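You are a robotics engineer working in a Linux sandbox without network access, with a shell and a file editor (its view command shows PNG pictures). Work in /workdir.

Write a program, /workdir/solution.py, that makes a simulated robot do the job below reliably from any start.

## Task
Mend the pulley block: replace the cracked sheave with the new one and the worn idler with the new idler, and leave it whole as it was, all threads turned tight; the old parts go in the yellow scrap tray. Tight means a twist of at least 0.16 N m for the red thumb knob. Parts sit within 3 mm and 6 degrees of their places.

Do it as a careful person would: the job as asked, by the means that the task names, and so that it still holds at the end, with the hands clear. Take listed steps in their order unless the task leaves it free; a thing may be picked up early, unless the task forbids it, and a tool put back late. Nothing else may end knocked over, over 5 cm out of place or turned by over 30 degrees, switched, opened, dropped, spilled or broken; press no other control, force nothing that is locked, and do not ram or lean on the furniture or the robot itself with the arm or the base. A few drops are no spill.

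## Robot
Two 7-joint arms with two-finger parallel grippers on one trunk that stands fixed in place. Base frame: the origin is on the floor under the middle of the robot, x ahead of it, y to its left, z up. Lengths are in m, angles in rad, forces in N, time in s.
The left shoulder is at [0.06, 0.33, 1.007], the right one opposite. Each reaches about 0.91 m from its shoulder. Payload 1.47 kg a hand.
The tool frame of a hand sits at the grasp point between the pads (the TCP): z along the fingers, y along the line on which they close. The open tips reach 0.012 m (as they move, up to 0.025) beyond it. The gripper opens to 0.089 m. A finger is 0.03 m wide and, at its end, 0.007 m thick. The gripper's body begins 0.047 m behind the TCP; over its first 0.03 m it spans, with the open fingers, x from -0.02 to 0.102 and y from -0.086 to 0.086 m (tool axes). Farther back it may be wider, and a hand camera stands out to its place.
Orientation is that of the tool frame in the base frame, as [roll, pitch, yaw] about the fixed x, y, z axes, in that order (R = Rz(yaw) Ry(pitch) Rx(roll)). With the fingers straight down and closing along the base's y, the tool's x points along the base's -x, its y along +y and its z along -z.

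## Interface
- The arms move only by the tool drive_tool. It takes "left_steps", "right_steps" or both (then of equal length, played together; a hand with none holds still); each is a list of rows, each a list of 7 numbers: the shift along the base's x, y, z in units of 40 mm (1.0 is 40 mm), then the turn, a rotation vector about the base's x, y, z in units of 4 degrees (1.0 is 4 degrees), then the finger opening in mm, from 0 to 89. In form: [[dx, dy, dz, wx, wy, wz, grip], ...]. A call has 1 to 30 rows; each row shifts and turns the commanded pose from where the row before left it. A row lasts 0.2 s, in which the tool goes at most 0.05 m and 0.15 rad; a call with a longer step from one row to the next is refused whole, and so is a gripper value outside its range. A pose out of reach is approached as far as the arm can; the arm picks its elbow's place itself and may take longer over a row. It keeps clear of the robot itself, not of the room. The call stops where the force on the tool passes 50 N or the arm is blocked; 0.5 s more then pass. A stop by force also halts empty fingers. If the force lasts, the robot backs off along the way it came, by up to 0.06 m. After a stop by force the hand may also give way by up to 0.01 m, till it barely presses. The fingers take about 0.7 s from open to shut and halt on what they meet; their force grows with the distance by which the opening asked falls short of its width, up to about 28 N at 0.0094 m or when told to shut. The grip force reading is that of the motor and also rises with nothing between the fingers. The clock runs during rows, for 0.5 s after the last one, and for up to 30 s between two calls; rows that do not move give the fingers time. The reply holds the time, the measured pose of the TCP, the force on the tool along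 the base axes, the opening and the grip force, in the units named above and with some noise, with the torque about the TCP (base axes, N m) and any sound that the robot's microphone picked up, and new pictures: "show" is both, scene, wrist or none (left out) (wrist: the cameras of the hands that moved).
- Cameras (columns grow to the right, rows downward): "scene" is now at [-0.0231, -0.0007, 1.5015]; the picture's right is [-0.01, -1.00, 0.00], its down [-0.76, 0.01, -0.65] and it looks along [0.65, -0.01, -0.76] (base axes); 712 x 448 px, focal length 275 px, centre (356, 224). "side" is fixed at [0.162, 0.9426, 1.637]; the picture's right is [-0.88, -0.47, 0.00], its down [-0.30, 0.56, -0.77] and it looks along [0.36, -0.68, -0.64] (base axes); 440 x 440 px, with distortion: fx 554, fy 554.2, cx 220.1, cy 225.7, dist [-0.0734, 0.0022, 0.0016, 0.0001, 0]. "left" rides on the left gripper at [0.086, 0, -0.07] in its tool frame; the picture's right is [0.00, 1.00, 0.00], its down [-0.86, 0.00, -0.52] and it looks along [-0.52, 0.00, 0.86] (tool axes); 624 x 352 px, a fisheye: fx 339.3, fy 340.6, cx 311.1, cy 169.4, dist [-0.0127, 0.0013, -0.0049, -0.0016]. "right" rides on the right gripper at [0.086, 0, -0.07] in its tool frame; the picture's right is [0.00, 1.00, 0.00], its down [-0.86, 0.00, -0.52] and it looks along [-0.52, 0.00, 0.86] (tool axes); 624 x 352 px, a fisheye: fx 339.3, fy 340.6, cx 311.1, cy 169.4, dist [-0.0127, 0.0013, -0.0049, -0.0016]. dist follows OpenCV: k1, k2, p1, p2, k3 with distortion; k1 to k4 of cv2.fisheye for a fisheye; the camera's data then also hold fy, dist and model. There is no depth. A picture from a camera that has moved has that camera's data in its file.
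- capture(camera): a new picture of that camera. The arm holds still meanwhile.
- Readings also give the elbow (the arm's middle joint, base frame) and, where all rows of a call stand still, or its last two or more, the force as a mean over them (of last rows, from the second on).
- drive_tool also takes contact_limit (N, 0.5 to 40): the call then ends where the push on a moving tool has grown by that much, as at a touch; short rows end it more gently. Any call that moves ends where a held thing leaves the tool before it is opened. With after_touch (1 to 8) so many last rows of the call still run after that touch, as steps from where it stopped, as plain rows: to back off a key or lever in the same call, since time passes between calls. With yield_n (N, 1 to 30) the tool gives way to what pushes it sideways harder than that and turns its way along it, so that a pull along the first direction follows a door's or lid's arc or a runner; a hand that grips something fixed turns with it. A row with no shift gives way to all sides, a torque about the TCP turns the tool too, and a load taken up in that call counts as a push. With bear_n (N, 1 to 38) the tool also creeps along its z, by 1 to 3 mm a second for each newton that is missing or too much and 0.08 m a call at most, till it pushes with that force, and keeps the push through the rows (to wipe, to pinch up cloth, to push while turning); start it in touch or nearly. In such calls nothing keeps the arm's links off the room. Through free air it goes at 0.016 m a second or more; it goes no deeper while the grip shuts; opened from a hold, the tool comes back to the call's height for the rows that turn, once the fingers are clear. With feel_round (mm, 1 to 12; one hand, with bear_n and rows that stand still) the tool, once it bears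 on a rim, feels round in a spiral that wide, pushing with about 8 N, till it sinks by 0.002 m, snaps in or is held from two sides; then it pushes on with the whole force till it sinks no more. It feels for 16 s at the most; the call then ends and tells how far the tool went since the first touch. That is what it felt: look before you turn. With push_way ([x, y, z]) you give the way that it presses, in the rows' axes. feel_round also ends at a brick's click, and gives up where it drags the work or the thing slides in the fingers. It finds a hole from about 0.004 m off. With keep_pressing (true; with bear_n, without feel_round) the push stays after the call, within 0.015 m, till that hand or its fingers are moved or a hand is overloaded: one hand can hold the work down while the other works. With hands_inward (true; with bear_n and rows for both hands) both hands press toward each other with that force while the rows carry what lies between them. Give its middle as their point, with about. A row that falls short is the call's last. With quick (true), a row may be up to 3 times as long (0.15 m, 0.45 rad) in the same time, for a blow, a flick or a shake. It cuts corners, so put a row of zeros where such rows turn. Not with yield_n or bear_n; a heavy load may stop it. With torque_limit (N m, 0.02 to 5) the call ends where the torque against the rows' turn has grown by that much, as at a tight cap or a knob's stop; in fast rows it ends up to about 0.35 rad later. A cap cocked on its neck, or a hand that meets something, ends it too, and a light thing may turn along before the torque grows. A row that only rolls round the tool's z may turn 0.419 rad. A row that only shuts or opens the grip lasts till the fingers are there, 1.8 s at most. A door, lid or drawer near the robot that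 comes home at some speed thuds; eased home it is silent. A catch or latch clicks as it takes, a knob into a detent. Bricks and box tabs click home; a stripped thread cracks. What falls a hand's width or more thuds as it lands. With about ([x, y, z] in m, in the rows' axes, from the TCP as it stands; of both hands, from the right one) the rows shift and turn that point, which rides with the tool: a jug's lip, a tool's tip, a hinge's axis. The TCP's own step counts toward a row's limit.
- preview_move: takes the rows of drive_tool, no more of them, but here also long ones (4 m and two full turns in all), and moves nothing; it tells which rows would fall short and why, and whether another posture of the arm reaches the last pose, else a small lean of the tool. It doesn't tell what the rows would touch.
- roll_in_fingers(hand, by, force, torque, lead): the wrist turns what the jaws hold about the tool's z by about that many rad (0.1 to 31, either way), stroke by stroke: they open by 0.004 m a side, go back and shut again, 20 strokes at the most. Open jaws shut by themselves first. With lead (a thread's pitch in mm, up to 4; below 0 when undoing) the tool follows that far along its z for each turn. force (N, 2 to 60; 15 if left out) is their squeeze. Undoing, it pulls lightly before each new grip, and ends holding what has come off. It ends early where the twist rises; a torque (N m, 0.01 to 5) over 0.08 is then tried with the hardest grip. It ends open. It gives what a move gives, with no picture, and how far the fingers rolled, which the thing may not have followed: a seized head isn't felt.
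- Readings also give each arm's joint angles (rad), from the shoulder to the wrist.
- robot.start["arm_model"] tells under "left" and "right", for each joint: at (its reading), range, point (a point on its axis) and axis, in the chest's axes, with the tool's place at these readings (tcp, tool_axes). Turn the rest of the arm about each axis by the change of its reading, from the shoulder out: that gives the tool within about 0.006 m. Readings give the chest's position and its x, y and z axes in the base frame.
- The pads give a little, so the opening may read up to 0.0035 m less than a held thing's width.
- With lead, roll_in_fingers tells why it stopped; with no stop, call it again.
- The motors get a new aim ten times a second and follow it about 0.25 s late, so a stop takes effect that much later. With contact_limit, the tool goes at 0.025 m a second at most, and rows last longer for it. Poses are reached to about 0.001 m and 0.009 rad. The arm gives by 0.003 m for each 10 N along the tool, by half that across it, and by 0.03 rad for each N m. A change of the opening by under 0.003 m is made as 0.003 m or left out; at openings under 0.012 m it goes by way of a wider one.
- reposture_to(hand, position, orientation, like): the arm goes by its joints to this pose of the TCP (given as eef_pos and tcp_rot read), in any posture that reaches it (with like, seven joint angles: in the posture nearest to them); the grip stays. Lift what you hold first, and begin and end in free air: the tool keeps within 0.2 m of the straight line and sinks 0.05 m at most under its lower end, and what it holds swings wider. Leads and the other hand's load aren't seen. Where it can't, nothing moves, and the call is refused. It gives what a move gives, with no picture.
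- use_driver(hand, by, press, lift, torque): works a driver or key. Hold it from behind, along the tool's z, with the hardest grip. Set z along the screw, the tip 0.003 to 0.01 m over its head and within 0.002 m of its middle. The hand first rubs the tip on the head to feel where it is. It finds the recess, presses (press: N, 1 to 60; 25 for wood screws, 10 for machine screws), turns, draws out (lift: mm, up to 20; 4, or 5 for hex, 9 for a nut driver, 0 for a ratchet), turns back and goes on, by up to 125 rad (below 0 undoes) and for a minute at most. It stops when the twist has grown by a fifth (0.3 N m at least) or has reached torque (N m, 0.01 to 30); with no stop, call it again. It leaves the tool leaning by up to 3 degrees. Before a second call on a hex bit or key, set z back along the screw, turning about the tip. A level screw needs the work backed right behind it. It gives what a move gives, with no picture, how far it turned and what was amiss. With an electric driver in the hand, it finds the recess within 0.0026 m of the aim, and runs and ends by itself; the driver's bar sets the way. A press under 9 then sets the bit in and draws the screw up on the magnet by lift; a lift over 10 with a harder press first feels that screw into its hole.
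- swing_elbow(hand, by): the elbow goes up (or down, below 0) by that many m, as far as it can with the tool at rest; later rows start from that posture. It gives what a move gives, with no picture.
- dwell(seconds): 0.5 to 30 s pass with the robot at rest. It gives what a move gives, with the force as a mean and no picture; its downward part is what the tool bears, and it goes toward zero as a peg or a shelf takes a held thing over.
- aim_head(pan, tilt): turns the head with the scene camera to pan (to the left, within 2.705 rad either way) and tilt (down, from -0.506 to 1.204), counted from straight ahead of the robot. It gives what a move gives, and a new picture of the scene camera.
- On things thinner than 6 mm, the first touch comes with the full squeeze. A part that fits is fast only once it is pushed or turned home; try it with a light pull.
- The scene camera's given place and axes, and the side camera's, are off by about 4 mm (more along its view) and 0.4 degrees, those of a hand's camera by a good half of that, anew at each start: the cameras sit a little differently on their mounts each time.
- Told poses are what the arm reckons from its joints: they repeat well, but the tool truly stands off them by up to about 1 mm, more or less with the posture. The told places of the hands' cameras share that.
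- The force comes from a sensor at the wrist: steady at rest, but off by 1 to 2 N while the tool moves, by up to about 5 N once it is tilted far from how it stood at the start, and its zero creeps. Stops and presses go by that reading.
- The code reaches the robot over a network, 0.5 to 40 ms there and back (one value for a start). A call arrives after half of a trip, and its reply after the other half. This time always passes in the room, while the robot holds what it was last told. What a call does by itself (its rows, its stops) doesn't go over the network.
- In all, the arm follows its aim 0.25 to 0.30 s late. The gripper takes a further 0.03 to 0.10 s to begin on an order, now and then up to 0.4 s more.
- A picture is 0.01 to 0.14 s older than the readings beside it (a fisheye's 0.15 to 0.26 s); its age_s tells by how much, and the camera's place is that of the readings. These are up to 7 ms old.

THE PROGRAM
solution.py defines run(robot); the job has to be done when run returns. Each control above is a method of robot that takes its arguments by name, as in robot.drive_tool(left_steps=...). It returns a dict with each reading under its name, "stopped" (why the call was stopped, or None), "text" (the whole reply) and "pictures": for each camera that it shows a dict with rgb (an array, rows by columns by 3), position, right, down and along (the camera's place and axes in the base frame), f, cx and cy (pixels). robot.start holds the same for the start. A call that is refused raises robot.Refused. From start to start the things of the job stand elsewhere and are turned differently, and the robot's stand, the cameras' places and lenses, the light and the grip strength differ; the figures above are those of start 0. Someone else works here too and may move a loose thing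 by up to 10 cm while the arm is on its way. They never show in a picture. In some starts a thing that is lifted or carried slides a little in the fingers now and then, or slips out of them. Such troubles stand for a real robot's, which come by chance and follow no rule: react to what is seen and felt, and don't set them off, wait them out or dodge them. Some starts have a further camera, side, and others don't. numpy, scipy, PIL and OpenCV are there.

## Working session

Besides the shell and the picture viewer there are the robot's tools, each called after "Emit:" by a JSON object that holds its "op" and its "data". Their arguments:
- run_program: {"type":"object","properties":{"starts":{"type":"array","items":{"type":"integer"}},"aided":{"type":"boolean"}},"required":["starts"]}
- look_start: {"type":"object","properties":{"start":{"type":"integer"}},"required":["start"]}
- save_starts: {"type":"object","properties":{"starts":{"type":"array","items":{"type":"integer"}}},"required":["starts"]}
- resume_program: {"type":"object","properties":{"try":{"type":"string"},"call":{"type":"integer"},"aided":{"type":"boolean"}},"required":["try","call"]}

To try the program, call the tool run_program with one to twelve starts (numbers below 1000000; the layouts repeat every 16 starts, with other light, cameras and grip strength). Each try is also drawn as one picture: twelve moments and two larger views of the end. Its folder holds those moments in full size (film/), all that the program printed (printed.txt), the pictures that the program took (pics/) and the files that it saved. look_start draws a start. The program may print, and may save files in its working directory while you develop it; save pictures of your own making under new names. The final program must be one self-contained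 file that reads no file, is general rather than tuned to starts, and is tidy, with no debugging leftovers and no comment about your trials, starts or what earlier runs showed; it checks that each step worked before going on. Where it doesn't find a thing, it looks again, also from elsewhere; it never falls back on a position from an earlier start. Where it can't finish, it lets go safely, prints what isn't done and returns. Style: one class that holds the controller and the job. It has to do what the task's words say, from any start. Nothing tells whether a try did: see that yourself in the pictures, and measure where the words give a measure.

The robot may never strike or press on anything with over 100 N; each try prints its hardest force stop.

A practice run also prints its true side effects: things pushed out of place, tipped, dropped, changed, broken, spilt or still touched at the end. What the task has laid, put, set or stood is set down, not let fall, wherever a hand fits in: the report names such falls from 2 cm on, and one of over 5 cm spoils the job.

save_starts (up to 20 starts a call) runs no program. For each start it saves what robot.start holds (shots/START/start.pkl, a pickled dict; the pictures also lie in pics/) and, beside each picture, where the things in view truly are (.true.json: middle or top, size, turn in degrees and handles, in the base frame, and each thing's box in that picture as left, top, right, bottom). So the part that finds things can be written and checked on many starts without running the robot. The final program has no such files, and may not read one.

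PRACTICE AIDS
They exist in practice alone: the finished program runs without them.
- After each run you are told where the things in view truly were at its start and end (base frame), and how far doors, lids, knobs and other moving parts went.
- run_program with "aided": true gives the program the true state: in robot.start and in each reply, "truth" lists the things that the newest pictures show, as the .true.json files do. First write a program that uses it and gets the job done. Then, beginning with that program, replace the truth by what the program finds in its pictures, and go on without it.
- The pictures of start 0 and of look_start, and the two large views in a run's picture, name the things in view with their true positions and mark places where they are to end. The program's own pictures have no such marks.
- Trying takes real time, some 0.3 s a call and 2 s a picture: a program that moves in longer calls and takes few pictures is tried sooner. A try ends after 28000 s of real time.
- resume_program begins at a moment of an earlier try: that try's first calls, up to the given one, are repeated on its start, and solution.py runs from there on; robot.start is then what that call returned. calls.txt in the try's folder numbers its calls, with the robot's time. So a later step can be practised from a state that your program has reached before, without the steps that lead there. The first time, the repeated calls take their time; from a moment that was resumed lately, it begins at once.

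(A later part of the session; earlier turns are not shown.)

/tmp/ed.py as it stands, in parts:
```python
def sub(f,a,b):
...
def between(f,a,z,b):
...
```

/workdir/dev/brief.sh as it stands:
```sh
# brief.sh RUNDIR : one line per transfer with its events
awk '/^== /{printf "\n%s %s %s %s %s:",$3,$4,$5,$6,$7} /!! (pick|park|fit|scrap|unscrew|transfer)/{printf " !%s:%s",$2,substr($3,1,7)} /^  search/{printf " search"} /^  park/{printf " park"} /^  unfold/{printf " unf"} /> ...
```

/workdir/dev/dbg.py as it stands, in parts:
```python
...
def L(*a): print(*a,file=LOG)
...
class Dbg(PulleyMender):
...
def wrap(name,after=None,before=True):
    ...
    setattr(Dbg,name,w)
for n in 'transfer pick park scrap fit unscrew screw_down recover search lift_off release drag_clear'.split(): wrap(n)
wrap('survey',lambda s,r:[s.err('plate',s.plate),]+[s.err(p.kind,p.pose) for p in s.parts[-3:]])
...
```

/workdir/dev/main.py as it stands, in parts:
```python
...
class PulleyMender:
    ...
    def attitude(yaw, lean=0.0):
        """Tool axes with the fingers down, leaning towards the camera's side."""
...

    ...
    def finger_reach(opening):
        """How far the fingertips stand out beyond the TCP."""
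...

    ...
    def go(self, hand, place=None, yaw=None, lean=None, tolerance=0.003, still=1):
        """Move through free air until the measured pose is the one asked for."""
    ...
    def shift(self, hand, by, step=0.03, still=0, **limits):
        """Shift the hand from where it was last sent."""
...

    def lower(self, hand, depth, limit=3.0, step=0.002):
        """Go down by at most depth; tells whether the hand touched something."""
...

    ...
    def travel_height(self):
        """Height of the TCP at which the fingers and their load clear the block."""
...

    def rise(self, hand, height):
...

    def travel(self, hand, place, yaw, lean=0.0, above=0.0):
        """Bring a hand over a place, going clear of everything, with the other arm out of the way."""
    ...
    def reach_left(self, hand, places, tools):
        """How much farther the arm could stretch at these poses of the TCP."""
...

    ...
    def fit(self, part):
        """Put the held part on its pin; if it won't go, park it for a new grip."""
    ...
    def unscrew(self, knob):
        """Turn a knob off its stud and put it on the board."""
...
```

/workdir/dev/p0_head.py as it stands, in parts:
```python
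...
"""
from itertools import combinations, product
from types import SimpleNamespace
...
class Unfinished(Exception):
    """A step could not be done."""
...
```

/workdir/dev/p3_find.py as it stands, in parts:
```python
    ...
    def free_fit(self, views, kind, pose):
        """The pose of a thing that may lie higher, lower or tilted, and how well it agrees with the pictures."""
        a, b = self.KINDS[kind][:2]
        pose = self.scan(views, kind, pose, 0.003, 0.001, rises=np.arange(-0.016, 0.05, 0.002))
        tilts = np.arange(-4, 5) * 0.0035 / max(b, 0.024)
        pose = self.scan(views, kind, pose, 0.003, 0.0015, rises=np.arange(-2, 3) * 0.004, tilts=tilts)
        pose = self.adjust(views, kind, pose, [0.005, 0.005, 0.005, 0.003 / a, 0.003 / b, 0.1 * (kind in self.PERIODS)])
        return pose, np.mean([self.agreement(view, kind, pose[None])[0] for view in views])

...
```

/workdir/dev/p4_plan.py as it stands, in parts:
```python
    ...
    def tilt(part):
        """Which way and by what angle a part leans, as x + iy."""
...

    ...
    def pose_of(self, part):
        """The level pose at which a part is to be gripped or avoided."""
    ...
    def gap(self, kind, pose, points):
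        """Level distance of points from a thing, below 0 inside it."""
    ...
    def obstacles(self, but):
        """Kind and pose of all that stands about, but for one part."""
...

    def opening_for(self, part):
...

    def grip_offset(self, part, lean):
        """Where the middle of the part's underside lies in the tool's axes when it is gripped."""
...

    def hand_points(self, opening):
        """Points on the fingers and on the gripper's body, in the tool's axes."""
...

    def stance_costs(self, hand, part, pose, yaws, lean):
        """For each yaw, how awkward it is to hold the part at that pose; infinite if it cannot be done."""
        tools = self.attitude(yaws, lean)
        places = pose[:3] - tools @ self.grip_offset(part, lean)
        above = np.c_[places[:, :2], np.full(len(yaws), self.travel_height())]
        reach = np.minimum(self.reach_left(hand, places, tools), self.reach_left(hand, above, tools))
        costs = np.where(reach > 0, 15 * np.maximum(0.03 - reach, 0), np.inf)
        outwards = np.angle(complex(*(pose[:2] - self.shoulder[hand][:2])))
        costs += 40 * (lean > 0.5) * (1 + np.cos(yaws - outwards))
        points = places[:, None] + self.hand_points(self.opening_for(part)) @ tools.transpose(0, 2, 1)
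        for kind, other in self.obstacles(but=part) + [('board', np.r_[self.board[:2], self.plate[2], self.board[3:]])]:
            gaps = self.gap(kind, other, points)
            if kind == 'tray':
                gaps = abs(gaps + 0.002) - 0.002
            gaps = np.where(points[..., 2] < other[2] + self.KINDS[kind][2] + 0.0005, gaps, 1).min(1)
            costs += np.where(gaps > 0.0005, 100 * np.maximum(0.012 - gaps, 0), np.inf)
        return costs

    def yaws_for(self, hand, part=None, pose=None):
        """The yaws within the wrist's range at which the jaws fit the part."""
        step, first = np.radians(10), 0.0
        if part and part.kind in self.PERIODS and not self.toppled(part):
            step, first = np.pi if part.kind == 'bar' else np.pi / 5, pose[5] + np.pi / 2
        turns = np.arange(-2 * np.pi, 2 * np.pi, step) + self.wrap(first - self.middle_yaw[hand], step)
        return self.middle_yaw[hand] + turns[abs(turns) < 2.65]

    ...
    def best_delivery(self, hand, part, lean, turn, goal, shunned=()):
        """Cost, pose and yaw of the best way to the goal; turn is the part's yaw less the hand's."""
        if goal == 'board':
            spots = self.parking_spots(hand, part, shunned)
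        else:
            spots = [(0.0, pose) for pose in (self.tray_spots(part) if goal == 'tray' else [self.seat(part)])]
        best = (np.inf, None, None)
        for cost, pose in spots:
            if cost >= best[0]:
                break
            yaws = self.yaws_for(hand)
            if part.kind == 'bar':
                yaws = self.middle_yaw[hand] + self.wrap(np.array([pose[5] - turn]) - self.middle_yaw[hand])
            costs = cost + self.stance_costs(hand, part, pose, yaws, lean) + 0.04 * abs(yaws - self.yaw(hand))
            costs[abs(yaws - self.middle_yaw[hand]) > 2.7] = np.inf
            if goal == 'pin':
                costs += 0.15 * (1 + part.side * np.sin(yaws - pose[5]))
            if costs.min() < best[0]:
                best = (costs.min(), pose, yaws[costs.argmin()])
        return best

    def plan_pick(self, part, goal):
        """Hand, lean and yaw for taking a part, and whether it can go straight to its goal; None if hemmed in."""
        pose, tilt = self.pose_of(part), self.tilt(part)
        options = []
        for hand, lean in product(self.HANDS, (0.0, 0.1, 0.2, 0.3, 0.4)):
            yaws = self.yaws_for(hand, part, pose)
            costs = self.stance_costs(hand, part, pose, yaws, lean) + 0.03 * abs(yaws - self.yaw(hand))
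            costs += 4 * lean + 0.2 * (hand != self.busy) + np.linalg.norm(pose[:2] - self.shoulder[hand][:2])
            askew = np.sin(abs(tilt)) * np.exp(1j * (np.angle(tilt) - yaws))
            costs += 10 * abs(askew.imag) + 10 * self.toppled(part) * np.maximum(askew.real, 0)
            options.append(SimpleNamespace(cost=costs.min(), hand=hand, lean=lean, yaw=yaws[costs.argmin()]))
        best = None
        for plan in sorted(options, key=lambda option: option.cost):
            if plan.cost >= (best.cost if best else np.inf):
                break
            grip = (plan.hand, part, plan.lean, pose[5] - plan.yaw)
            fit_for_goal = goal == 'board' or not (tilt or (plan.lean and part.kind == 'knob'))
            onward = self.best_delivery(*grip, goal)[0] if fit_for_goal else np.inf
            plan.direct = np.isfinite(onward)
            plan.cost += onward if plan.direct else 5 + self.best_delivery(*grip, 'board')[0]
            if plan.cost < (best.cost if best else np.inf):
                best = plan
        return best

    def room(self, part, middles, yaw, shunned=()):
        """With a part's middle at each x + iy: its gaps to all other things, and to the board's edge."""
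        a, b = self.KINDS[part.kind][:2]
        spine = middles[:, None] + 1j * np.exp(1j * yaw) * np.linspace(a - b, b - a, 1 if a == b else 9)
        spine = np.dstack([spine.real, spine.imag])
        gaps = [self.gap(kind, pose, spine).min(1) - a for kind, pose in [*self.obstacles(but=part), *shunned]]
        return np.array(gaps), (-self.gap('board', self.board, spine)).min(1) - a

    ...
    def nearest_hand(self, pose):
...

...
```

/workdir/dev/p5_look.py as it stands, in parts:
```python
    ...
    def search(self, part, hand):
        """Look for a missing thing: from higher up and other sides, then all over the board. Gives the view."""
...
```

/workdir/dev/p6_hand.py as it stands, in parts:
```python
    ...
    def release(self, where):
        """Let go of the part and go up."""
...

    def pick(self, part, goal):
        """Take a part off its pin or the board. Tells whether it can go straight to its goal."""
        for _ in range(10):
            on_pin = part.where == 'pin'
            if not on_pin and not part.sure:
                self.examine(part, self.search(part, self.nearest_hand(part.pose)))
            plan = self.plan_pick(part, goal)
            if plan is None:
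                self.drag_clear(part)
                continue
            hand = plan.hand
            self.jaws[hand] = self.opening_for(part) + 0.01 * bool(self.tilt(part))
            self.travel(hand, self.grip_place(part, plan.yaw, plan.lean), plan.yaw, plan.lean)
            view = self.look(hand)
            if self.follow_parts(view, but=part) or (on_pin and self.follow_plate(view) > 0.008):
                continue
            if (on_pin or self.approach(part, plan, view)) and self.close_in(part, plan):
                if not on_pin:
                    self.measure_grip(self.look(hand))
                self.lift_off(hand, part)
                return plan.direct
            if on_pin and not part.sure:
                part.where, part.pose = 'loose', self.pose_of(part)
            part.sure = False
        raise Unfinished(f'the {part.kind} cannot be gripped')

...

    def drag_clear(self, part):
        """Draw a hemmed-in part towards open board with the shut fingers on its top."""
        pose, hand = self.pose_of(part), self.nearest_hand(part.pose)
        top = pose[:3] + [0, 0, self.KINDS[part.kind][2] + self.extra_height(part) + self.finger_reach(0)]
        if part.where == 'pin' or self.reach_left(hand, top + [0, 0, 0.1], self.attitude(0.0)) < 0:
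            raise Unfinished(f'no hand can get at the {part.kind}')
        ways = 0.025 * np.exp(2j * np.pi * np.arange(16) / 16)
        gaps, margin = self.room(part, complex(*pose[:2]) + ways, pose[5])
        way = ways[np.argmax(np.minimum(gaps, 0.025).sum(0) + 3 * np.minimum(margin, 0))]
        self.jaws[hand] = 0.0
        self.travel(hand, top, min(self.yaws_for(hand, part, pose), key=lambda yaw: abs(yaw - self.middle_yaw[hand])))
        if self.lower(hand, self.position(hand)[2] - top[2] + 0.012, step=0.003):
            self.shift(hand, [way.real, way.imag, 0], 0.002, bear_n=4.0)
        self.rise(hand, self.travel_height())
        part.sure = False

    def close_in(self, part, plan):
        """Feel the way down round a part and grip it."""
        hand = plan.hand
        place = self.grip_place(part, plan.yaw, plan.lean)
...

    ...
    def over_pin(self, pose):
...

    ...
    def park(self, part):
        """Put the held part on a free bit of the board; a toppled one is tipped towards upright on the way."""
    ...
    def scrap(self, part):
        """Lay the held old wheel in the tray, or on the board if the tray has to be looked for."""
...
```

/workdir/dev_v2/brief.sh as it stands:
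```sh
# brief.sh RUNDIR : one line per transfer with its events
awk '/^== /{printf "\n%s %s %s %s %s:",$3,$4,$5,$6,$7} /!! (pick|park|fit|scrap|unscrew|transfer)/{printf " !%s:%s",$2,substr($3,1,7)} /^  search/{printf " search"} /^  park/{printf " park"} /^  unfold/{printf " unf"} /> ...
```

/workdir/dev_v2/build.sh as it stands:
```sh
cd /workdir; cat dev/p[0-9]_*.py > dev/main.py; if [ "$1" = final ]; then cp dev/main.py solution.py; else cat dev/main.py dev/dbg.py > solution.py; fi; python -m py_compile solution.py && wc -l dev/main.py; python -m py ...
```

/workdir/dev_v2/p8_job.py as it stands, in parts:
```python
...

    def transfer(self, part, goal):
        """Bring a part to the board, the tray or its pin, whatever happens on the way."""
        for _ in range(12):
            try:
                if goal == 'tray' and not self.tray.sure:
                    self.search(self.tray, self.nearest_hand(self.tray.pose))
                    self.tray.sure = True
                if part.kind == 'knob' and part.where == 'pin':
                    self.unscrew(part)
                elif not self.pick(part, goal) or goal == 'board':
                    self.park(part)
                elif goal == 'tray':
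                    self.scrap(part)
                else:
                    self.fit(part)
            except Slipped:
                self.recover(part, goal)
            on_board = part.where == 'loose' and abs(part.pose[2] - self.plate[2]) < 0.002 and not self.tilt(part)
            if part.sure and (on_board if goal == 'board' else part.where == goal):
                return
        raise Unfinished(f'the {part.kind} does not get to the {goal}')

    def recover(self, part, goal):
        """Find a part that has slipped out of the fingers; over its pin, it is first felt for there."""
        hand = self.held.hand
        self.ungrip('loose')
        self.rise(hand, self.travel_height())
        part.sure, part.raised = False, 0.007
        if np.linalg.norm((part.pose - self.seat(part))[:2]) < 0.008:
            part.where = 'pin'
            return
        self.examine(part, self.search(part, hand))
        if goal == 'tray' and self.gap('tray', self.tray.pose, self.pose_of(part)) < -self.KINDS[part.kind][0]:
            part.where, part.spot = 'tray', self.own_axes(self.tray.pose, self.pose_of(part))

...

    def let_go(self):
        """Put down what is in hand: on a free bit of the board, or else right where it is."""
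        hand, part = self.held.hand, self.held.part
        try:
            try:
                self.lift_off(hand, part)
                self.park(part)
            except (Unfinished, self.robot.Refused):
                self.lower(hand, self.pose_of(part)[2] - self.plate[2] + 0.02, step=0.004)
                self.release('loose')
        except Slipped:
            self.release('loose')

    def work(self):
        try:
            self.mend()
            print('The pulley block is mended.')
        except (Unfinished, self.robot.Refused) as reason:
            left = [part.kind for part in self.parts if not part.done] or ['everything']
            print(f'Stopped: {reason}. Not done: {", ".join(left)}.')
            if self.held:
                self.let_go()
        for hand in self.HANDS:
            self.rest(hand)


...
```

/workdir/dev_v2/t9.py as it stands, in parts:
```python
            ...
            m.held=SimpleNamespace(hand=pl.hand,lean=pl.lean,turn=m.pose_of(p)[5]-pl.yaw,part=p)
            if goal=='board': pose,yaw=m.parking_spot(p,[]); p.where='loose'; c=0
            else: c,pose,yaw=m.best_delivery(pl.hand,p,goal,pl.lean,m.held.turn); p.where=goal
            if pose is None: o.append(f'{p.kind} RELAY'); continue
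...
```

Emit:
{"op": "resume_program", "data": {"try": "016_start9", "call": 200, "aided": true}}

```text
start 9: the program ran to its end; ended at 456 s after 88 calls; force stops 0; side effects: none; picture: runs/019_start9/film.png
truly, at the start (base frame, m): new sheave middle [0.553, 0.36, 0.781], turned -9.0 degrees; new idler middle [0.69, 0.192, 0.781], turned -121.0 degrees; cable keeper middle [0.62, 0.02, 0.806], turned -90.0 degrees; cover bar middle [0.62, 0.02, 0.83], turned -90.0 degrees; red thumb knob middle [0.62, 0.067, 0.845], turned -90.0 degrees; red thumb knob middle [0.62, -0.027, 0.845], turned -90.0 degrees; cracked sheave middle [0.62, 0.067, 0.806], turned -90.0 degrees; worn idler middle [0.62, -0.027, 0.806], turned -90.0 degrees; scrap top [0.61, -0.24, 0.776], turned -90.0 degrees; pulley bracket middle [0.62, 0.02, 0.809], turned -90.0 degrees; yellow scrap tray middle [0.61, -0.24, 0.784], turned -90.0 degrees; pulley board middle [0.65, 0.02, 0.766], turned -90.0 degrees
truly, at the end (base frame, m): brass spacer middle [0.625, 0.241, 0.777], turned -43.0 degrees; new sheave middle [0.553, 0.36, 0.781], turned -9.0 degrees; brass spacer middle [0.62, -0.027, 0.791], turned -90.0 degrees; brass spacer middle [0.62, -0.027, 0.82], turned -90.0 degrees; new idler middle [0.69, 0.192, 0.781], turned -120.0 degrees; cable keeper middle [0.62, 0.02, 0.806], turned -90.0 degrees; cover bar middle [0.534, 0.15, 0.776], turned -90.0 degrees; red thumb knob middle [0.605, 0.177, 0.786], turned 34.0 degrees; red thumb knob middle [0.712, -0.119, 0.782], turned 42.0 degrees; cracked sheave middle [0.62, 0.067, 0.806], turned -90.0 degrees; worn idler middle [0.62, -0.027, 0.806], turned -90.0 degrees; scrap top [0.61, -0.24,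 0.776], turned -90.0 degrees; pulley bracket middle [0.62, 0.02, 0.809], turned -90.0 degrees; pulley board middle [0.65, 0.02, 0.766], turned -90.0 degrees; pulley block leaflet middle [0.918, 0.101, 0.893], turned -89.0 degrees; yellow scrap tray middle [0.61, -0.24, 0.784], turned -90.0 degrees
truly, parts that move: check scale tare button slides from 0 (shut) to 2 (open) mm: -0 at the start, -0 to -0 on the way, -0 at the end
first spacer [0.707, 0.251, 0.781] 90 believed 0 t 337.7
end spacer [0.625, 0.242, 0.777] 0 believed 0 t 398.7
before spacer [0.625, 0.242, 0.777] 0 believed 0 t 398.7
after spacer [0.625, 0.241, 0.777] 0 believed 0 t 412.6
before bar [0.534, 0.15, 0.776] 0 believed 0 t 412.6
after bar [0.534, 0.15, 0.776] 0 believed 0 t 428.3
before new idler [0.69, 0.192, 0.781] 0 believed 0 t 428.3
after new idler [0.69, 0.192, 0.781] 0 believed 0 t 442.8
before knob [0.594, 0.182, 0.782] 0 believed 0 t 442.8
after knob [0.605, 0.177, 0.786] 52 believed 0 t 456.1
```

```bash
cd /workdir; grep -v '^    #' runs/019_start9/log.txt | grep -v -E 'locate (new|knob)|measure_|release|lift_off' | cut -c1-150 | head -30; grep -B1 'bea=' runs/019_start9/log.txt | cut -c1-150
```

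```text
  park spacer t320
  > carry [ 89.1 232.3] turn -0 yaw 170 lean 1.3
  > set_down True
== transfer spacer board t338
  pick spacer board t338
  search spacer left t338
  > locate spacer at [702.2 251.8 781.3] rpy[87.7 13.2 78.9] ERR [-4.8  0.8 13.3] tyaw 170.0 tilt 90 score 0.74
  > examine spacer at [713.2 249.9 781.8] rpy[  89.3   -8.4 -100. ] ERR [ 6.2 -1.1 13.8] tyaw 170.0 tilt 90 sure True
  > plan_pick left lean 0.0 yaw 320 cost 6.34 direct True
  > locate spacer at [713.1 249.7 781.8] rpy[  89.3   -8.4 -100. ] ERR [ 6.1 -1.3 13.8] tyaw 170.0 tilt 90 score 0.63
  > locate spacer at [713.1 250.2 781.8] rpy[  89.3   -8.4 -100. ] ERR [ 6.1 -0.8 13.8] tyaw 170.0 tilt 90 score 0.69
  > close_in True
  park spacer t354
  > carry [ 99.1 102.3] turn -0 yaw 160 lean 0.8
  > set_down True
  pick spacer board t371
  search spacer left t371
  > locate spacer at [710.3 118.2 772. ] rpy[0. 0. 0.] ERR [ 0.3 -0.8  0. ] tyaw 44.0 tilt 0 score 0.80
  > examine spacer at [710.4 118.5 772. ] rpy[0. 0. 0.] ERR [ 0.4 -0.5  0. ] tyaw 44.0 tilt 0 sure True
  > plan_pick left lean 0.0 yaw 160 cost 1.66 direct True
  > locate spacer at [710.2 118.6 772. ] rpy[0. 0. 0.] ERR [ 0.2 -0.4  0. ] tyaw 44.0 tilt 0 score 0.83
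  > locate spacer at [709.9 118.2 772. ] rpy[0. 0. 0.] ERR [-0.1 -0.8  0. ] tyaw 44.0 tilt 0 score 0.81
  > close_in True
  park spacer t389
  > carry [  4.1 222.3] turn -0 yaw 160 lean 0.0
  > locate bar at [534.  148.5 772. ] rpy[0.  0.  0.2] ERR [ 0.  -1.5  0. ] tyaw 0.0 tilt 0 score 0.98
  > set_down True
  drag_clear spacer t399
  drag_clear bar t413
  drag_clear new idler t428
    #264 t408 l n5 d[  0.    0.  -14.9] w0 g0 con=3.0 -> [624.2 241.4 807.2] F [-0.1  0.6  0.6] Tz 0.0 W0.0 J [ 0.6  0.6 -0.5 -0.3] stopped in row 3 (
    #265 t411 l n13 d[25.  0.  0.] w0 g0 bea=4.0 -> [650.  241.9 807.9] F [-0.3  1.6  4.2] Tz -0.02 W0.0 J [ 0.6  0.7 -0.5 -0.3] 
--
    #272 t424 l n6 d[  0.    0.  -17.8] w0 g0 con=3.0 -> [533.2 150.8 804.4] F [-0.2  0.6  0.3] Tz 0.0 W0.0 J [ 0.6  0.4 -0.2 -1.3] stopped in row 4 (
    #273 t427 l n13 d[-9.6 23.1  0. ] w0 g0 bea=4.0 -> [525.  172.8 804.4] F [-0.5 -2.   4.5] Tz -0.02 W0.0 J [ 0.6  0.3 -0.2 -1.3] 
--
    #279 t438 l n30 d[  0.   0. -89.] w0 g0 con=3.0 -> [674.2 185.7 814.2] F [0.  0.6 0.2] Tz -0.01 W0.0 J [ 0.5  0.7 -0.3 -0.1] stopped in row 30 (le
    #280 t441 l n13 d[25.  0.  0.] w0 g0 bea=4.0 -> [698.2 185.6 814.3] F [-2.1  1.   3.5] Tz -0.01 W0.0 J [ 0.4  0.8 -0.3 -0.1] 
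--
    #285 t451 l n30 d[  0.    0.  -87.9] w0 g0 con=3.0 -> [594.8 179.8 817.1] F [-0.3  0.8  0.4] Tz -0.01 W0.0 J [ 0.6  0.5 -0.4  0. ] stopped in row 
    #286 t454 l n13 d[ 17.7 -17.7   0. ] w0 g0 bea=4.0 -> [613.4 160.5 819.8] F [ 0.2 -0.1  2.9] Tz 0.0 W0.0 J [ 0.6  0.6 -0.4  0.1] 
```

```bash
cd /workdir/dev; python3 - <<'E'
from ed import *
between('p6_hand.py','    def drag_clear(','    def close_in(','''    def shove(self, part):
        """Push a hemmed-in part towards open board with the shut fingers."""
        hand, yaw, start, way = self.plan_shove(part)
        self.jaws[hand] = 0.0
        self.travel(hand, start, yaw)
        self.go(hand, start + [0, 0, 0.06])
        if not self.lower(hand, 0.06, step=0.004):
            self.shift(hand, way, 0.004, contact_limit=7.0)
            self.shift(hand, -0.003 * way / np.linalg.norm(way))
        self.rise(hand, self.travel_height())
        part.pose[:2] = (part.pose[:3] + way)[:2]
        part.sure = False

''')
sub('p6_hand.py','self.drag_clear(part)','self.shove(part)')
sub('dbg.py','release drag_clear','release shove')
between('p4_plan.py','    def stance_costs(','    def yaws_for(','''    def hand_costs(self, hand, places, tools, opening, but=None):
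        """How awkward each pose of the TCP is for reach and clearance; infinite if it cannot be taken."""
        above = np.c_[places[:, :2], np.full(len(places), self.travel_height())]
        reach = np.minimum(self.reach_left(hand, places, tools), self.reach_left(hand, above, tools))
        costs = np.where(reach > 0, 15 * np.maximum(0.03 - reach, 0), np.inf)
        points = places[:, None] + self.hand_points(opening) @ tools.transpose(0, 2, 1)
        for kind, other in self.obstacles(but) + [('board', np.r_[self.board[:2], self.plate[2], self.board[3:]])]:
            gaps = self.gap(kind, other, points)
            if kind == 'tray':
                gaps = abs(gaps + 0.002) - 0.002
            gaps = np.where(points[..., 2] < other[2] + self.KINDS[kind][2] + 0.0005, gaps, 1).min(1)
            costs += np.where(gaps > 0.0005, 100 * np.maximum(0.012 - gaps, 0), np.inf)
        return costs

    def stance_costs(self, hand, part, pose, yaws, lean):
        """For each yaw, how awkward it is to hold the part at that pose. A hand that leans far must point outwards."""
        tools = self.attitude(yaws, lean)
        places = pose[:3] - tools @ self.grip_offset(part, lean)
        outwards = np.angle(complex(*(pose[:2] - self.shoulder[hand][:2])))
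        return (self.hand_costs(hand, places, tools, self.opening_for(part), but=part)
                + 40 * (lean > 0.5) * (1 + np.cos(yaws - outwards)) + 0.04 * abs(yaws - self.yaw(hand)))

''')
sub('p4_plan.py','costs = cost + self.stance_costs(hand, part, pose, yaws, lean) + 0.04 * abs(yaws - self.yaw(hand))','costs = cost + self.stance_costs(hand, part, pose, yaws, lean)')
sub('p4_plan.py','costs = self.stance_costs(hand, part, pose, yaws, lean) + 0.03 * abs(yaws - self.yaw(hand))','costs = self.stance_costs(hand, part, pose, yaws, lean)')
sub('p4_plan.py','    def room(self','''    def plan_shove(self, part):
        """Hand, yaw, starting place and shift of the TCP for pushing a part into the open; a bar goes lengthwise."""
        pose, options = self.pose_of(part), []
        middle, run_up = complex(*pose[:2]), self.KINDS[part.kind][1] + 0.015
        angles = pose[5] + np.arange(np.pi / 2, 7.8, np.pi if part.kind == 'bar' else np.pi / 8)
        for hand, angle, length in product(self.HANDS, angles, (0.03, 0.06, 0.09, 0.12)):
            way = np.array([np.cos(angle), np.sin(angle), 0])
            start = pose[:3] - run_up * way + [0, 0, self.finger_reach(0) + 0.003]
            yaw = self.middle_yaw[hand] + self.wrap(angle + np.pi / 2 - self.middle_yaw[hand], np.pi)
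            cost = (self.hand_costs(hand, start[None], self.attitude([yaw]), 0.0)
                    + self.hand_costs(hand, (start + length * way)[None], self.attitude([yaw]), 0.0, but=part))[0]
            gaps, margin = self.room(part, middle + np.exp(1j * angle) * np.linspace(0.01, length, 8), pose[5])
            free = self.room(part, np.array([middle + np.exp(1j * angle) * length]), pose[5], core=True)[0]
            cost += 400 * (np.maximum(0.025 - free, 0).sum() - min(gaps.min(), 0) - min(margin[-1], 0)) + 10 * length
            options.append((cost, hand, yaw, start, (length + 0.008) * way))
        cost, *plan = min(options, key=lambda option: option[0])
        if part.where == 'pin' or not np.isfinite(cost):
            raise Unfinished(f'no hand can get at the {part.kind}')
        return plan

    def room(self''')
sub('p4_plan.py','''            free = self.room(part, np.array([middle + np.exp(1j * angle) * length]), pose[5], core=True)[0]
''','''            free = np.array([self.gap(*thing, pose[:3] + length * way) for thing in self.obstacles(but=part)])
''')
sub('p4_plan.py','np.maximum(0.025 - free, 0).sum() - min(gaps.min(), 0) - min(margin[-1], 0))','np.maximum(radius + 0.025 - free, 0).sum() - min(gaps.min(), 0) - min(margin[-1], 0))')
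sub('p4_plan.py','middle, run_up = complex(*pose[:2]), self.KINDS[part.kind][1] + 0.015','middle, radius, run_up = complex(*pose[:2]), self.KINDS[part.kind][0], self.KINDS[part.kind][1] + 0.015')
sub('p3_find.py','rises=np.arange(-0.016, 0.05, 0.002))','rises=np.arange(-0.016, 0.078, 0.002))')
# generic retry
between('p8_job.py','    def transfer(','    def recover(','''    def transfer(self, part, goal):
        """Bring a part to the board, the tray or its pin, whatever happens on the way."""
        setbacks = 0
        for _ in range(12):
            try:
                self.attempt(part, goal)
            except Slipped:
                self.recover(part, goal)
            except Unfinished:
                setbacks += 1
                if setbacks == 3:
                    raise
                self.let_go()
                part.sure = False
            on_board = part.where == 'loose' and abs(part.pose[2] - self.plate[2]) < 0.002 and not self.tilt(part)
            if part.sure and (on_board if goal == 'board' else part.where == goal):
                return
        raise Unfinished(f'the {part.kind} does not get to the {goal}')

    def attempt(self, part, goal):
        """Take a part one step nearer to its goal."""
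        if goal == 'tray' and not self.tray.sure:
            self.search(self.tray, self.nearest_hand(self.tray.pose))
            self.tray.sure = True
        if part.kind == 'knob' and part.where == 'pin':
            self.unscrew(part)
        elif not self.pick(part, goal) or goal == 'board':
            self.park(part)
        elif goal == 'tray':
            self.scrap(part)
        else:
            self.fit(part)

''')
between('p8_job.py','    def let_go(','    def work(','''    def let_go(self):
        """Put down what is in hand: on its pin if it is there, else on a free bit of the board or right where it is."""
        if not self.held:
            return
        hand, part = self.held.hand, self.held.part
        pose = self.pose_of(part)
        on_pin = self.over_pin(pose) and pose[2] < self.plate[2] + self.PIN_TOP - 0.002
        try:
            if not on_pin:
                with suppress(Unfinished, self.robot.Refused):
                    self.rise(hand, self.travel_height())
                    return self.park(part)
            self.lower(hand, self.pose_of(part)[2] - self.plate[2] + 0.02, step=0.004)
        except Slipped:
            pass
        self.release('pin' if on_pin else 'loose')

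''')
sub('p8_job.py','''            if self.held:
                self.let_go()
''','''            self.let_go()
''')
sub('p0_head.py','from itertools import','from contextlib import suppress\nfrom itertools import')
E
cd ..; cat > dev/drop.py <<'E'


# ---------------- practice only: let go of the carried part now and then, to exercise the recovery
import os
RNG=np.random.default_rng(int(os.getcwd().split('start')[-1]) if os.getcwd().split('start')[-1].isdigit() else None)
RATE=0.3
_grasp=Dbg.grasp; _drive=Dbg.drive
def grasp(s,hand,part,lean):
    ok=_grasp(s,hand,part,lean)
    if ok: s.held.left=RNG.uniform(0.03,0.33) if RNG.random()<RATE else 9
    return ok
def drive(s,hand,steps,still=0,**limits):
    steps=list(steps)
    if s.held and s.held.hand==hand and not limits and s.held.lean<0.5:
        for i,(sh,tu) in enumerate(steps):
            d=np.linalg.norm(sh); s.held.left-=d*(d>0.006)
            if s.held.left<0 and s.pose_of(s.held.part)[2]+sum(x[0][2] for x in steps[:i])>s.plate[2]+0.03:
                rows=[[*map(float,np.r_[a,np.degrees(b)]/([0.04]*3+[4]*3)),0.0 if k<i else min(89,1000*s.held.width+7)] for k,(a,b) in enumerate(steps[:i+2])][-30:]
                L('  DROP',s.held.part.kind); s.readings.update(s.robot.drive_tool(**{hand+'_steps':rows})); return _drive(s,hand,[],1)
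    return _drive(s,hand,steps,still,**limits)
Dbg.grasp=grasp; Dbg.drive=drive
E
sh dev/build.sh; sed -i "s/m.parking_spot(p,\[\]); p.where='loose'; c=0/m.best_delivery(pl.hand,p,pl.lean,m.held.turn,'board')[1:]; p.where='loose'; c=0/; s/m.best_delivery(pl.hand,p,goal,pl.lean,m.held.turn)/m.best_delivery(pl.hand,p,pl.lean,m.held.turn,goal)/" dev/t9.py; ls shots | tr '\n' ' '; python3 dev/t9.py 0 1 2 3 4 5 6 7 8 9 10 11 12 13 14 15 2>&1 | grep -v START | tr '|' '\n' | grep -E 'bar|RELAY|Error|line|[0-9]s *$' | tr '\n' '|' | cut -c1-2500
```

```text
1482 dev/main.py
0 1 10 11 12 13 14 15 2 3 4 5 6 7 8 9  bar l y90 c2.7>[-86 259] y90 T0 | bar l y90 c0.8>[0 0] y90 T0 | bar l y90 c1.5>[115 169] y90 T-0 | bar l y90 c0.9>[0 0] y90 T-0 | bar r y-90 c3.1>[ 126 -240] y-90 T0 | bar r y-90 c1.2>[0 0] y-90 T0 | bar r y-90 c8.2>[-95  -2] y-90 T0 | bar r y-90 c1.3>[0 0] y-90 T0 | bar r y-90 c3.6>[ 94 -20] y-90 T-0 | bar r y-90 c2.0>[0 0] y-90 T-0 | bar r y-90 c3.1>[-86 129] y-90 T0 | bar r y-90 c0.9>[0 0] y-90 T0 | bar l y90 c2.0>[ 11 256] y180 T90 | bar l y180 c1.0>[0 0] y90 T-0 | bar l y90 c2.7>[ 24 309] y180 T90 | bar l y180 c1.0>[0 0] y90 T0 | bar l y90 c6.7>[ 19 300] y180 T90 1.8s | bar l y180 c1.6>[0 0] y90 T0 | bar l y90 c2.2>[  9 250] y180 T90 | bar l y180 c1.1>[0 0] y90 T0 | bar r y-90 c3.0>[-85 131] y-90 T-0 | bar r y-90 c0.9>[0 0] y-90 T-0 | bar l y90 c4.1>[ 81 299] y180 T90 | bar l y180 c1.3>[0 0] y90 T-0 | bar r y-90 c2.0>[ 118 -240] y-90 T-0 | bar r y-90 c0.9>[0 0] y-90 T-0 | bar r y-90 c1.6>[ 104 -200] y-90 T0 | bar r y-90 c0.9>[0 0] y-90 T0 | bar l y90 c1.5>[113 169] y90 T0 | bar l y90 c0.9>[0 0] y90 T0 | bar r y-90 c1.7>[ 119 -140] y-90 T0 | bar r y-90 c1.1>[0 0] y-90 T0 |
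```

```bash
cd /workdir; cat dev/main.py dev/dbg.py dev/drop.py > solution.py; python3 -m py_compile solution.py
```

```text
(no output)
```

Emit:
{"op": "run_program", "data": {"starts": [16,17,18,19,22,23,24,27], "aided": true}}

```text
start 16: the program ran to its end; ended at 873 s after 589 calls; force stops 0; side effects: none; picture: runs/020_start16/film.png
truly, at the start (base frame, m): brass spacer middle [0.62, 0.117, 0.82], turned -90.0 degrees; new sheave middle [0.63, 0.38, 0.781], turned -170.0 degrees; brass spacer middle [0.62, 0.023, 0.791], turned -90.0 degrees; brass spacer middle [0.62, 0.023, 0.82], turned -90.0 degrees; new idler middle [0.683, 0.277, 0.781], turned 21.0 degrees; cable keeper middle [0.62, 0.07, 0.806], turned -90.0 degrees; cover bar middle [0.62, 0.07, 0.83], turned -90.0 degrees; red thumb knob middle [0.62, 0.117, 0.845], turned -90.0 degrees; red thumb knob middle [0.62, 0.023, 0.845], turned -90.0 degrees; cracked sheave middle [0.62, 0.117, 0.806], turned -90.0 degrees; worn idler middle [0.62, 0.023, 0.806], turned -90.0 degrees; scrap top [0.61, -0.19, 0.776], turned -90.0 degrees; yellow scrap tray middle [0.61, -0.19, 0.784], turned -90.0 degrees; pulley bracket middle [0.62, 0.07, 0.809], turned -90.0 degrees; pulley board middle [0.65, 0.07, 0.766], turned -90.0 degrees
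truly, at the end (base frame, m): brass spacer middle [0.62, 0.117, 0.82], turned 14.0 degrees; new sheave middle [0.619, 0.117, 0.806], turned 171.0 degrees; brass spacer middle [0.618, 0.023, 0.791], turned -91.0 degrees; brass spacer middle [0.618, 0.023, 0.82], turned -160.0 degrees; new idler middle [0.618, 0.024, 0.806], turned 73.0 degrees; cable keeper middle [0.619, 0.07, 0.806], turned -91.0 degrees; cover bar middle [0.619, 0.07, 0.83], turned -90.0 degrees; red thumb knob middle [0.619, 0.117, 0.845], turned -42.0 degrees; red thumb knob middle [0.618, 0.023, 0.845], turned 179.0 degrees; cracked sheave middle [0.61, -0.22, 0.785], turned -71.0 degrees; worn idler middle [0.609, -0.159, 0.785], turned -71.0 degrees; scrap top [0.61, -0.19, 0.776], turned -90.0 degrees
truly, parts that move: check scale tare button slides from 0 (shut) to 2 (open) mm: -0 at the start, -0 to -0 on the way, -0 at the end
The pulley block is mended.

start 17: the program ran to its end; ended at 822 s after 566 calls; force stops 0; side effects: none; picture: runs/020_start17/film.png
truly, at the start (base frame, m): new sheave middle [0.549, 0.248, 0.781], turned -125.0 degrees; new idler middle [0.437, 0.234, 0.781], turned 47.0 degrees; cable keeper middle [0.52, 0.07, 0.806], turned -90.0 degrees; cover bar middle [0.52, 0.07, 0.83], turned -90.0 degrees; red thumb knob middle [0.52, 0.117, 0.845], turned -90.0 degrees; red thumb knob middle [0.52, 0.023, 0.845], turned -90.0 degrees; cracked sheave middle [0.52, 0.117, 0.806], turned -90.0 degrees; worn idler middle [0.52, 0.023, 0.806], turned -90.0 degrees; scrap top [0.51, -0.19, 0.776], turned -90.0 degrees; yellow scrap tray middle [0.51, -0.19, 0.784], turned -90.0 degrees; pulley bracket middle [0.52, 0.07, 0.809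], turned -90.0 degrees; pulley board middle [0.55, 0.07, 0.766], turned -90.0 degrees
truly, at the end (base frame, m): new sheave middle [0.52, 0.117, 0.806], turned -116.0 degrees; new idler middle [0.519, 0.023, 0.806], turned 87.0 degrees; cable keeper middle [0.52, 0.07, 0.806], turned -90.0 degrees; cover bar middle [0.52, 0.07, 0.83], turned -90.0 degrees; red thumb knob middle [0.52, 0.117, 0.845], turned 171.0 degrees; red thumb knob middle [0.52, 0.023, 0.845], turned -146.0 degrees; cracked sheave middle [0.511, -0.22, 0.785], turned -80.0 degrees; worn idler middle [0.507, -0.161, 0.785], turned -80.0 degrees; scrap top [0.51, -0.19, 0.776], turned -90.0 degrees; yellow scrap tray middle [0.51, -0.19, 0.784], turned -90.0 degrees
truly, parts that move: check scale tare button slides from 0 (shut) to 2 (open) mm: -0 at the start, -0 to -0 on the way, -0 at the end
The pulley block is mended.

start 18: the program ran to its end; ended at 918 s after 619 calls; force stops 0; side effects: none; picture: runs/020_start18/film.png
truly, at the start (base frame, m): new sheave middle [0.545, 0.147, 0.781], turned 99.0 degrees; new idler middle [0.564, 0.289, 0.781], turned -132.0 degrees; cable keeper middle [0.62, -0.03, 0.806], turned -90.0 degrees; cover bar middle [0.62, -0.03, 0.83], turned -90.0 degrees; red thumb knob middle [0.62, 0.017, 0.845], turned -90.0 degrees; red thumb knob middle [0.62, -0.077, 0.845], turned -90.0 degrees; cracked sheave middle [0.62, 0.017, 0.806], turned -90.0 degrees; worn idler middle [0.62, -0.077, 0.806], turned -90.0 degrees; scrap top [0.61, -0.29, 0.776], turned -90.0 degrees; yellow scrap tray middle [0.61, -0.29, 0.784], turned -90.0 degrees; pulley bracket middle [0.62, -0.03, 0.809], turned -90.0 degrees; pulley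 board middle [0.65, -0.03, 0.766], turned -90.0 degrees
truly, at the end (base frame, m): new sheave middle [0.62, 0.016, 0.806], turned 79.0 degrees; new idler middle [0.62, -0.077, 0.806], turned 29.0 degrees; cable keeper middle [0.62, -0.03, 0.806], turned -90.0 degrees; cover bar middle [0.621, -0.029, 0.83], turned -90.0 degrees; red thumb knob middle [0.62, 0.017, 0.845], turned 104.0 degrees; red thumb knob middle [0.62, -0.077, 0.845], turned -94.0 degrees; cracked sheave middle [0.611, -0.32, 0.785], turned -80.0 degrees; worn idler middle [0.608, -0.26, 0.785], turned -74.0 degrees; scrap top [0.61, -0.29, 0.776], turned -90.0 degrees
truly, parts that move: check scale tare button slides from 0 (shut) to 2 (open) mm: -0 at the start, -0 to -0 on the way, -0 at the end
The pulley block is mended.

start 19: the program ran to its end; ended at 777 s after 547 calls; force stops 0; side effects: none; picture: runs/020_start19/film.png
truly, at the start (base frame, m): new sheave middle [0.721, 0.175, 0.781], turned 103.0 degrees; new idler middle [0.722, 0.067, 0.781], turned 113.0 degrees; cable keeper middle [0.67, -0.08, 0.806], turned -90.0 degrees; cover bar middle [0.67, -0.08, 0.83], turned -90.0 degrees; red thumb knob middle [0.67, -0.033, 0.845], turned -90.0 degrees; red thumb knob middle [0.67, -0.127, 0.845], turned -90.0 degrees; cracked sheave middle [0.67, -0.033, 0.806], turned -90.0 degrees; worn idler middle [0.67, -0.127, 0.806], turned -90.0 degrees; scrap top [0.66, -0.34, 0.776], turned -90.0 degrees; yellow scrap tray middle [0.66, -0.34, 0.784], turned -90.0 degrees; pulley bracket middle [0.67, -0.08, 0.809], turned -90.0 degrees; pulley board middle [0.7, -0.08, 0.766], turned -90.0 degrees
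truly, at the end (base frame, m): brass spacer middle [0.67, -0.033, 0.791], turned -90.0 degrees; brass spacer middle [0.67, -0.033, 0.82], turned 102.0 degrees; new sheave middle [0.669, -0.033, 0.806], turned 123.0 degrees; brass spacer middle [0.67, -0.127, 0.82], turned 110.0 degrees; new idler middle [0.669, -0.127, 0.806], turned 124.0 degrees; cable keeper middle [0.67, -0.08, 0.806], turned -90.0 degrees; cover bar middle [0.67, -0.081, 0.83], turned -90.0 degrees; red thumb knob middle [0.67, -0.033, 0.845], turned 122.0 degrees; red thumb knob middle [0.67, -0.127, 0.845], turned 99.0 degrees; cracked sheave middle [0.661, -0.368, 0.785], turned -80.0 degrees; worn idler middle [0.66, -0.311, 0.785], turned -78.0 degrees; scrap top [0.66, -0.34, 0.776], turned -90.0 degrees
The pulley block is mended.

start 22: the program ran to its end; ended at 401 s after 237 calls; force stops 0; side effects: none; picture: runs/020_start22/film.png
truly, at the start (base frame, m): brass spacer middle [0.67, 0.167, 0.82], turned -90.0 degrees; new sheave middle [0.628, 0.481, 0.778], turned 136.0 degrees; brass spacer middle [0.67, 0.073, 0.791], turned -90.0 degrees; brass spacer middle [0.67, 0.073, 0.82], turned -90.0 degrees; new idler middle [0.641, 0.297, 0.781], turned 124.0 degrees; cable keeper middle [0.67, 0.12, 0.806], turned -90.0 degrees; cover bar middle [0.67, 0.12, 0.83], turned -90.0 degrees; red thumb knob middle [0.67, 0.167, 0.845], turned -90.0 degrees; red thumb knob middle [0.67, 0.073, 0.845], turned -90.0 degrees; cracked sheave middle [0.67, 0.167, 0.806], turned -90.0 degrees; worn idler middle [0.67, 0.073, 0.806], turned -90.0 degrees; scrap top [0.66, -0.14, 0.776], turned -90.0 degrees; pulley bracket middle [0.67, 0.12, 0.809], turned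 -90.0 degrees; yellow scrap tray middle [0.66, -0.14, 0.784], turned -90.0 degrees
truly, at the end (base frame, m): brass spacer middle [0.67, 0.167, 0.82], turned -87.0 degrees; new sheave middle [0.628, 0.481, 0.778], turned 136.0 degrees; brass spacer middle [0.67, 0.073, 0.791], turned -90.0 degrees; brass spacer middle [0.67, 0.073, 0.82], turned -90.0 degrees; new idler middle [0.641, 0.297, 0.781], turned 124.0 degrees; cable keeper middle [0.67, 0.12, 0.806], turned -90.0 degrees; cover bar middle [0.752, 0.092, 0.776], turned -86.0 degrees; red thumb knob middle [0.71, 0.281, 0.782], turned 33.0 degrees; red thumb knob middle [0.675, 0.359, 0.782], turned 32.0 degrees; cracked sheave middle [0.67, 0.167, 0.806], turned -88.0 degrees; worn idler middle [0.67, 0.073, 0.806], turned -90.0 degrees; scrap top [0.66, -0.14, 0.776], turned -90.0 degrees
truly, parts that move: check scale tare button slides from 0 (shut) to 2 (open) mm: -0 at the start, -0 to -0 on the way, -0 at the end
Stopped: no hand can get at the bar. Not done: knob, knob, bar, spacer, spacer, old sheave, old idler, new sheave, new idler.

start 23: the program ran to its end; ended at 742 s after 477 calls; force stops 0; side effects: none; picture: runs/020_start23/film.png
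truly, at the start (base frame, m): new sheave middle [0.609, 0.351, 0.781], turned -168.0 degrees; new idler middle [0.744, 0.37, 0.781], turned 27.0 degrees; cable keeper middle [0.67, 0.12, 0.806], turned -90.0 degrees; cover bar middle [0.67, 0.12, 0.83], turned -90.0 degrees; red thumb knob middle [0.67, 0.167, 0.845], turned -90.0 degrees; red thumb knob middle [0.67, 0.073, 0.845], turned -90.0 degrees; cracked sheave middle [0.67, 0.167, 0.806], turned -90.0 degrees; worn idler middle [0.67, 0.073, 0.806], turned -90.0 degrees; scrap top [0.66, -0.14, 0.776], turned -90.0 degrees; yellow scrap tray middle [0.66, -0.14, 0.784], turned -90.0 degrees; pulley bracket middle [0.67, 0.12, 0.809], turned -90.0 degrees; pulley board middle [0.7, 0.12, 0.766], turned -90.0 degrees
truly, at the end (base frame, m): brass spacer middle [0.67, 0.167, 0.791], turned -90.0 degrees; brass spacer middle [0.606, 0.27, 0.777], turned -81.0 degrees; new sheave middle [0.609, 0.351, 0.781], turned -168.0 degrees; brass spacer middle [0.671, 0.073, 0.791], turned -98.0 degrees; brass spacer middle [0.632, -0.02, 0.777], turned -90.0 degrees; new idler middle [0.724, -0.04, 0.795], turned 63.0 degrees; cable keeper middle [0.67, 0.12, 0.806], turned -82.0 degrees; cover bar middle [0.7, 0.43, 0.776], turned -180.0 degrees; red thumb knob middle [0.67, 0.279, 0.782], turned 32.0 degrees; red thumb knob middle [0.744, 0.281, 0.782], turned 31.0 degrees; cracked sheave middle [0.66, -0.106, 0.785], turned -100.0 degrees; worn idler middle [0.661, -0.172, 0.785], turned -80.0 degrees; scrap top [0.66, -0.14, 0.776], turned -90.0 degrees
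Stopped: the new idler is not to be found. Not done: knob, knob, bar, spacer, spacer, new sheave, new idler.

start 24: the program ran to its end; ended at 657 s after 458 calls; force stops 0; side effects: none; picture: runs/020_start24/film.png
truly, at the start (base frame, m): brass spacer middle [0.67, 0.017, 0.791], turned -90.0 degrees; brass spacer middle [0.67, 0.017, 0.82], turned -90.0 degrees; new sheave middle [0.681, 0.156, 0.781], turned -174.0 degrees; brass spacer middle [0.67, -0.077, 0.791], turned -90.0 degrees; brass spacer middle [0.67, -0.077, 0.82], turned -90.0 degrees; new idler middle [0.573, 0.204, 0.781], turned -40.0 degrees; cable keeper middle [0.67, -0.03, 0.806], turned -90.0 degrees; cover bar middle [0.67, -0.03, 0.83], turned -90.0 degrees; red thumb knob middle [0.67, 0.017, 0.845], turned -90.0 degrees; red thumb knob middle [0.67, -0.077, 0.845], turned -90.0 degrees; cracked sheave middle [0.67, 0.017, 0.806], turned -90.0 degrees; worn idler middle [0.67, -0.077, 0.806], turned -90.0 degrees; scrap top [0.66, -0.29, 0.776], turned -90.0 degrees; yellow scrap tray middle [0.66, -0.29, 0.784], turned -90.0 degrees; pulley bracket middle [0.67, -0.03, 0.809], turned -90.0 degrees; pulley board middle [0.7, -0.03, 0.766], turned -90.0 degrees
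truly, at the end (base frame, m): brass spacer middle [0.67, 0.017, 0.791], turned -90.0 degrees; brass spacer middle [0.67, 0.017, 0.82], turned -88.0 degrees; new sheave middle [0.67, 0.017, 0.806], turned 46.0 degrees; brass spacer middle [0.669, -0.077, 0.791], turned -90.0 degrees; brass spacer middle [0.67, -0.077, 0.82], turned -87.0 degrees; new idler middle [0.67, -0.077, 0.806], turned 50.0 degrees; cable keeper middle [0.67, -0.03, 0.806], turned -90.0 degrees; cover bar middle [0.582, -0.034, 0.776], turned -90.0 degrees; red thumb knob middle [0.717, 0.227, 0.782], turned 84.0 degrees; red thumb knob middle [0.625, -0.174, 0.782], turned 22.0 degrees; cracked sheave middle [0.66, -0.32, 0.785], turned -69.0 degrees; worn idler middle [0.658, -0.26, 0.785], turned -80.0 degrees; scrap top [0.66, -0.29, 0.776], turned -90.0 degrees
Stopped: no hand can get at the bar. Not done: knob, knob, bar.

start 27: the program ran to its end; ended at 688 s after 482 calls; force stops 0; side effects: none; picture: runs/020_start27/film.png
truly, at the start (base frame, m): new sheave middle [0.735, 0.287, 0.781], turned -102.0 degrees; new idler middle [0.643, 0.387, 0.781], turned 97.0 degrees; cable keeper middle [0.67, 0.07, 0.806], turned -90.0 degrees; cover bar middle [0.67, 0.07, 0.83], turned -90.0 degrees; red thumb knob middle [0.67, 0.117, 0.845], turned -90.0 degrees; red thumb knob middle [0.67, 0.023, 0.845], turned -90.0 degrees; cracked sheave middle [0.67, 0.117, 0.806], turned -90.0 degrees; worn idler middle [0.67, 0.023, 0.806], turned -90.0 degrees; scrap top [0.66, -0.19, 0.776], turned -90.0 degrees; yellow scrap tray middle [0.66, -0.19, 0.784], turned -90.0 degrees; pulley bracket middle [0.67, 0.07, 0.809], turned -90.0 degrees; pulley board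 middle [0.7, 0.07, 0.766], turned -90.0 degrees
truly, at the end (base frame, m): brass spacer middle [0.669, 0.116, 0.791], turned -91.0 degrees; brass spacer middle [0.726, 0.211, 0.777], turned -69.0 degrees; new sheave middle [0.735, 0.287, 0.781], turned -102.0 degrees; brass spacer middle [0.667, 0.022, 0.791], turned -91.0 degrees; brass spacer middle [0.6, -0.071, 0.777], turned -97.0 degrees; new idler middle [0.643, 0.387, 0.781], turned 97.0 degrees; cable keeper middle [0.668, 0.069, 0.806], turned -91.0 degrees; cover bar middle [0.582, 0.191, 0.776], turned -89.0 degrees; red thumb knob middle [0.662, 0.232, 0.782], turned 32.0 degrees; red thumb knob middle [0.614, 0.294, 0.782], turned 57.0 degrees; cracked sheave middle [0.722, 0.363, 0.781], turned -111.0 degrees; worn idler middle [0.658, -0.16, 0.785], turned -71.0 degrees; scrap top [0.66, -0.19, 0.776], turned -90.0 degrees
truly, parts that move: check scale tare button slides from 0 (shut) to 2 (open) mm: -0 at the start, -0 to -0 on the way, -0 at the end
Stopped: the old sheave does not get to the tray. Not done: knob, knob, bar, spacer, spacer, old sheave, new sheave, new idler.
```

```bash
cd /workdir; sed -i 's|/^  search/{printf " search"}|/^  search/{printf " search"} /^  DROP/{printf " DROP"} /^  shove/{printf " shove"}|' dev/brief.sh; for s in 16 17 18 19 22 23 24 27; do echo "-- $s: $(sh dev/brief.sh 020_start$s | sed 's/ ![a-z_]*:Slipped//g; s/ unf//g' | awk -F: 'NF>1 && $2 !~ /^( unf| park| search|\.)*$/' | cut -c1-170)"; done
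```

```text
-- 16: knob board t177  : park DROP search park search park
new idler pin t474 : search DROP search
-- 17: knob board t50  : park DROP search
spacer pin t528  : search DROP
-- 18: bar board t295  : park DROP search park set_down-F search park DROP search
spacer board t394  : park DROP search
knob pin t777  : DROP search..
-- 19: old idler tray t327 : search DROP search
-- 22: knob board t54  : park DROP search
bar board t280  : park DROP search search shove search shove search shove !pick:Unfinis search shove !pick:Unfinis search shove !pick:Unfinis !transfer:Unfinis
-- 23: new idler pin t410 : search DROP search DROP close_in-F search !pick:Unfinis search !pick:Unfinis search !pick:Unfinis !transfer:Unfinis
-- 24: knob board t54  : park DROP search park search park search park
spacer board t417  : park DROP search
bar pin t638  : shove !pick:Unfinis search shove !pick:Unfinis search shove !pick:Unfinis !transfer:Unfinis
-- 27: bar board t285  : park set_down-F
spacer board t319  : park DROP search
old sheave tray t391 : DROP search park search park DROP search search park park park DROP search search park park park park !transfer:Unfinis
```

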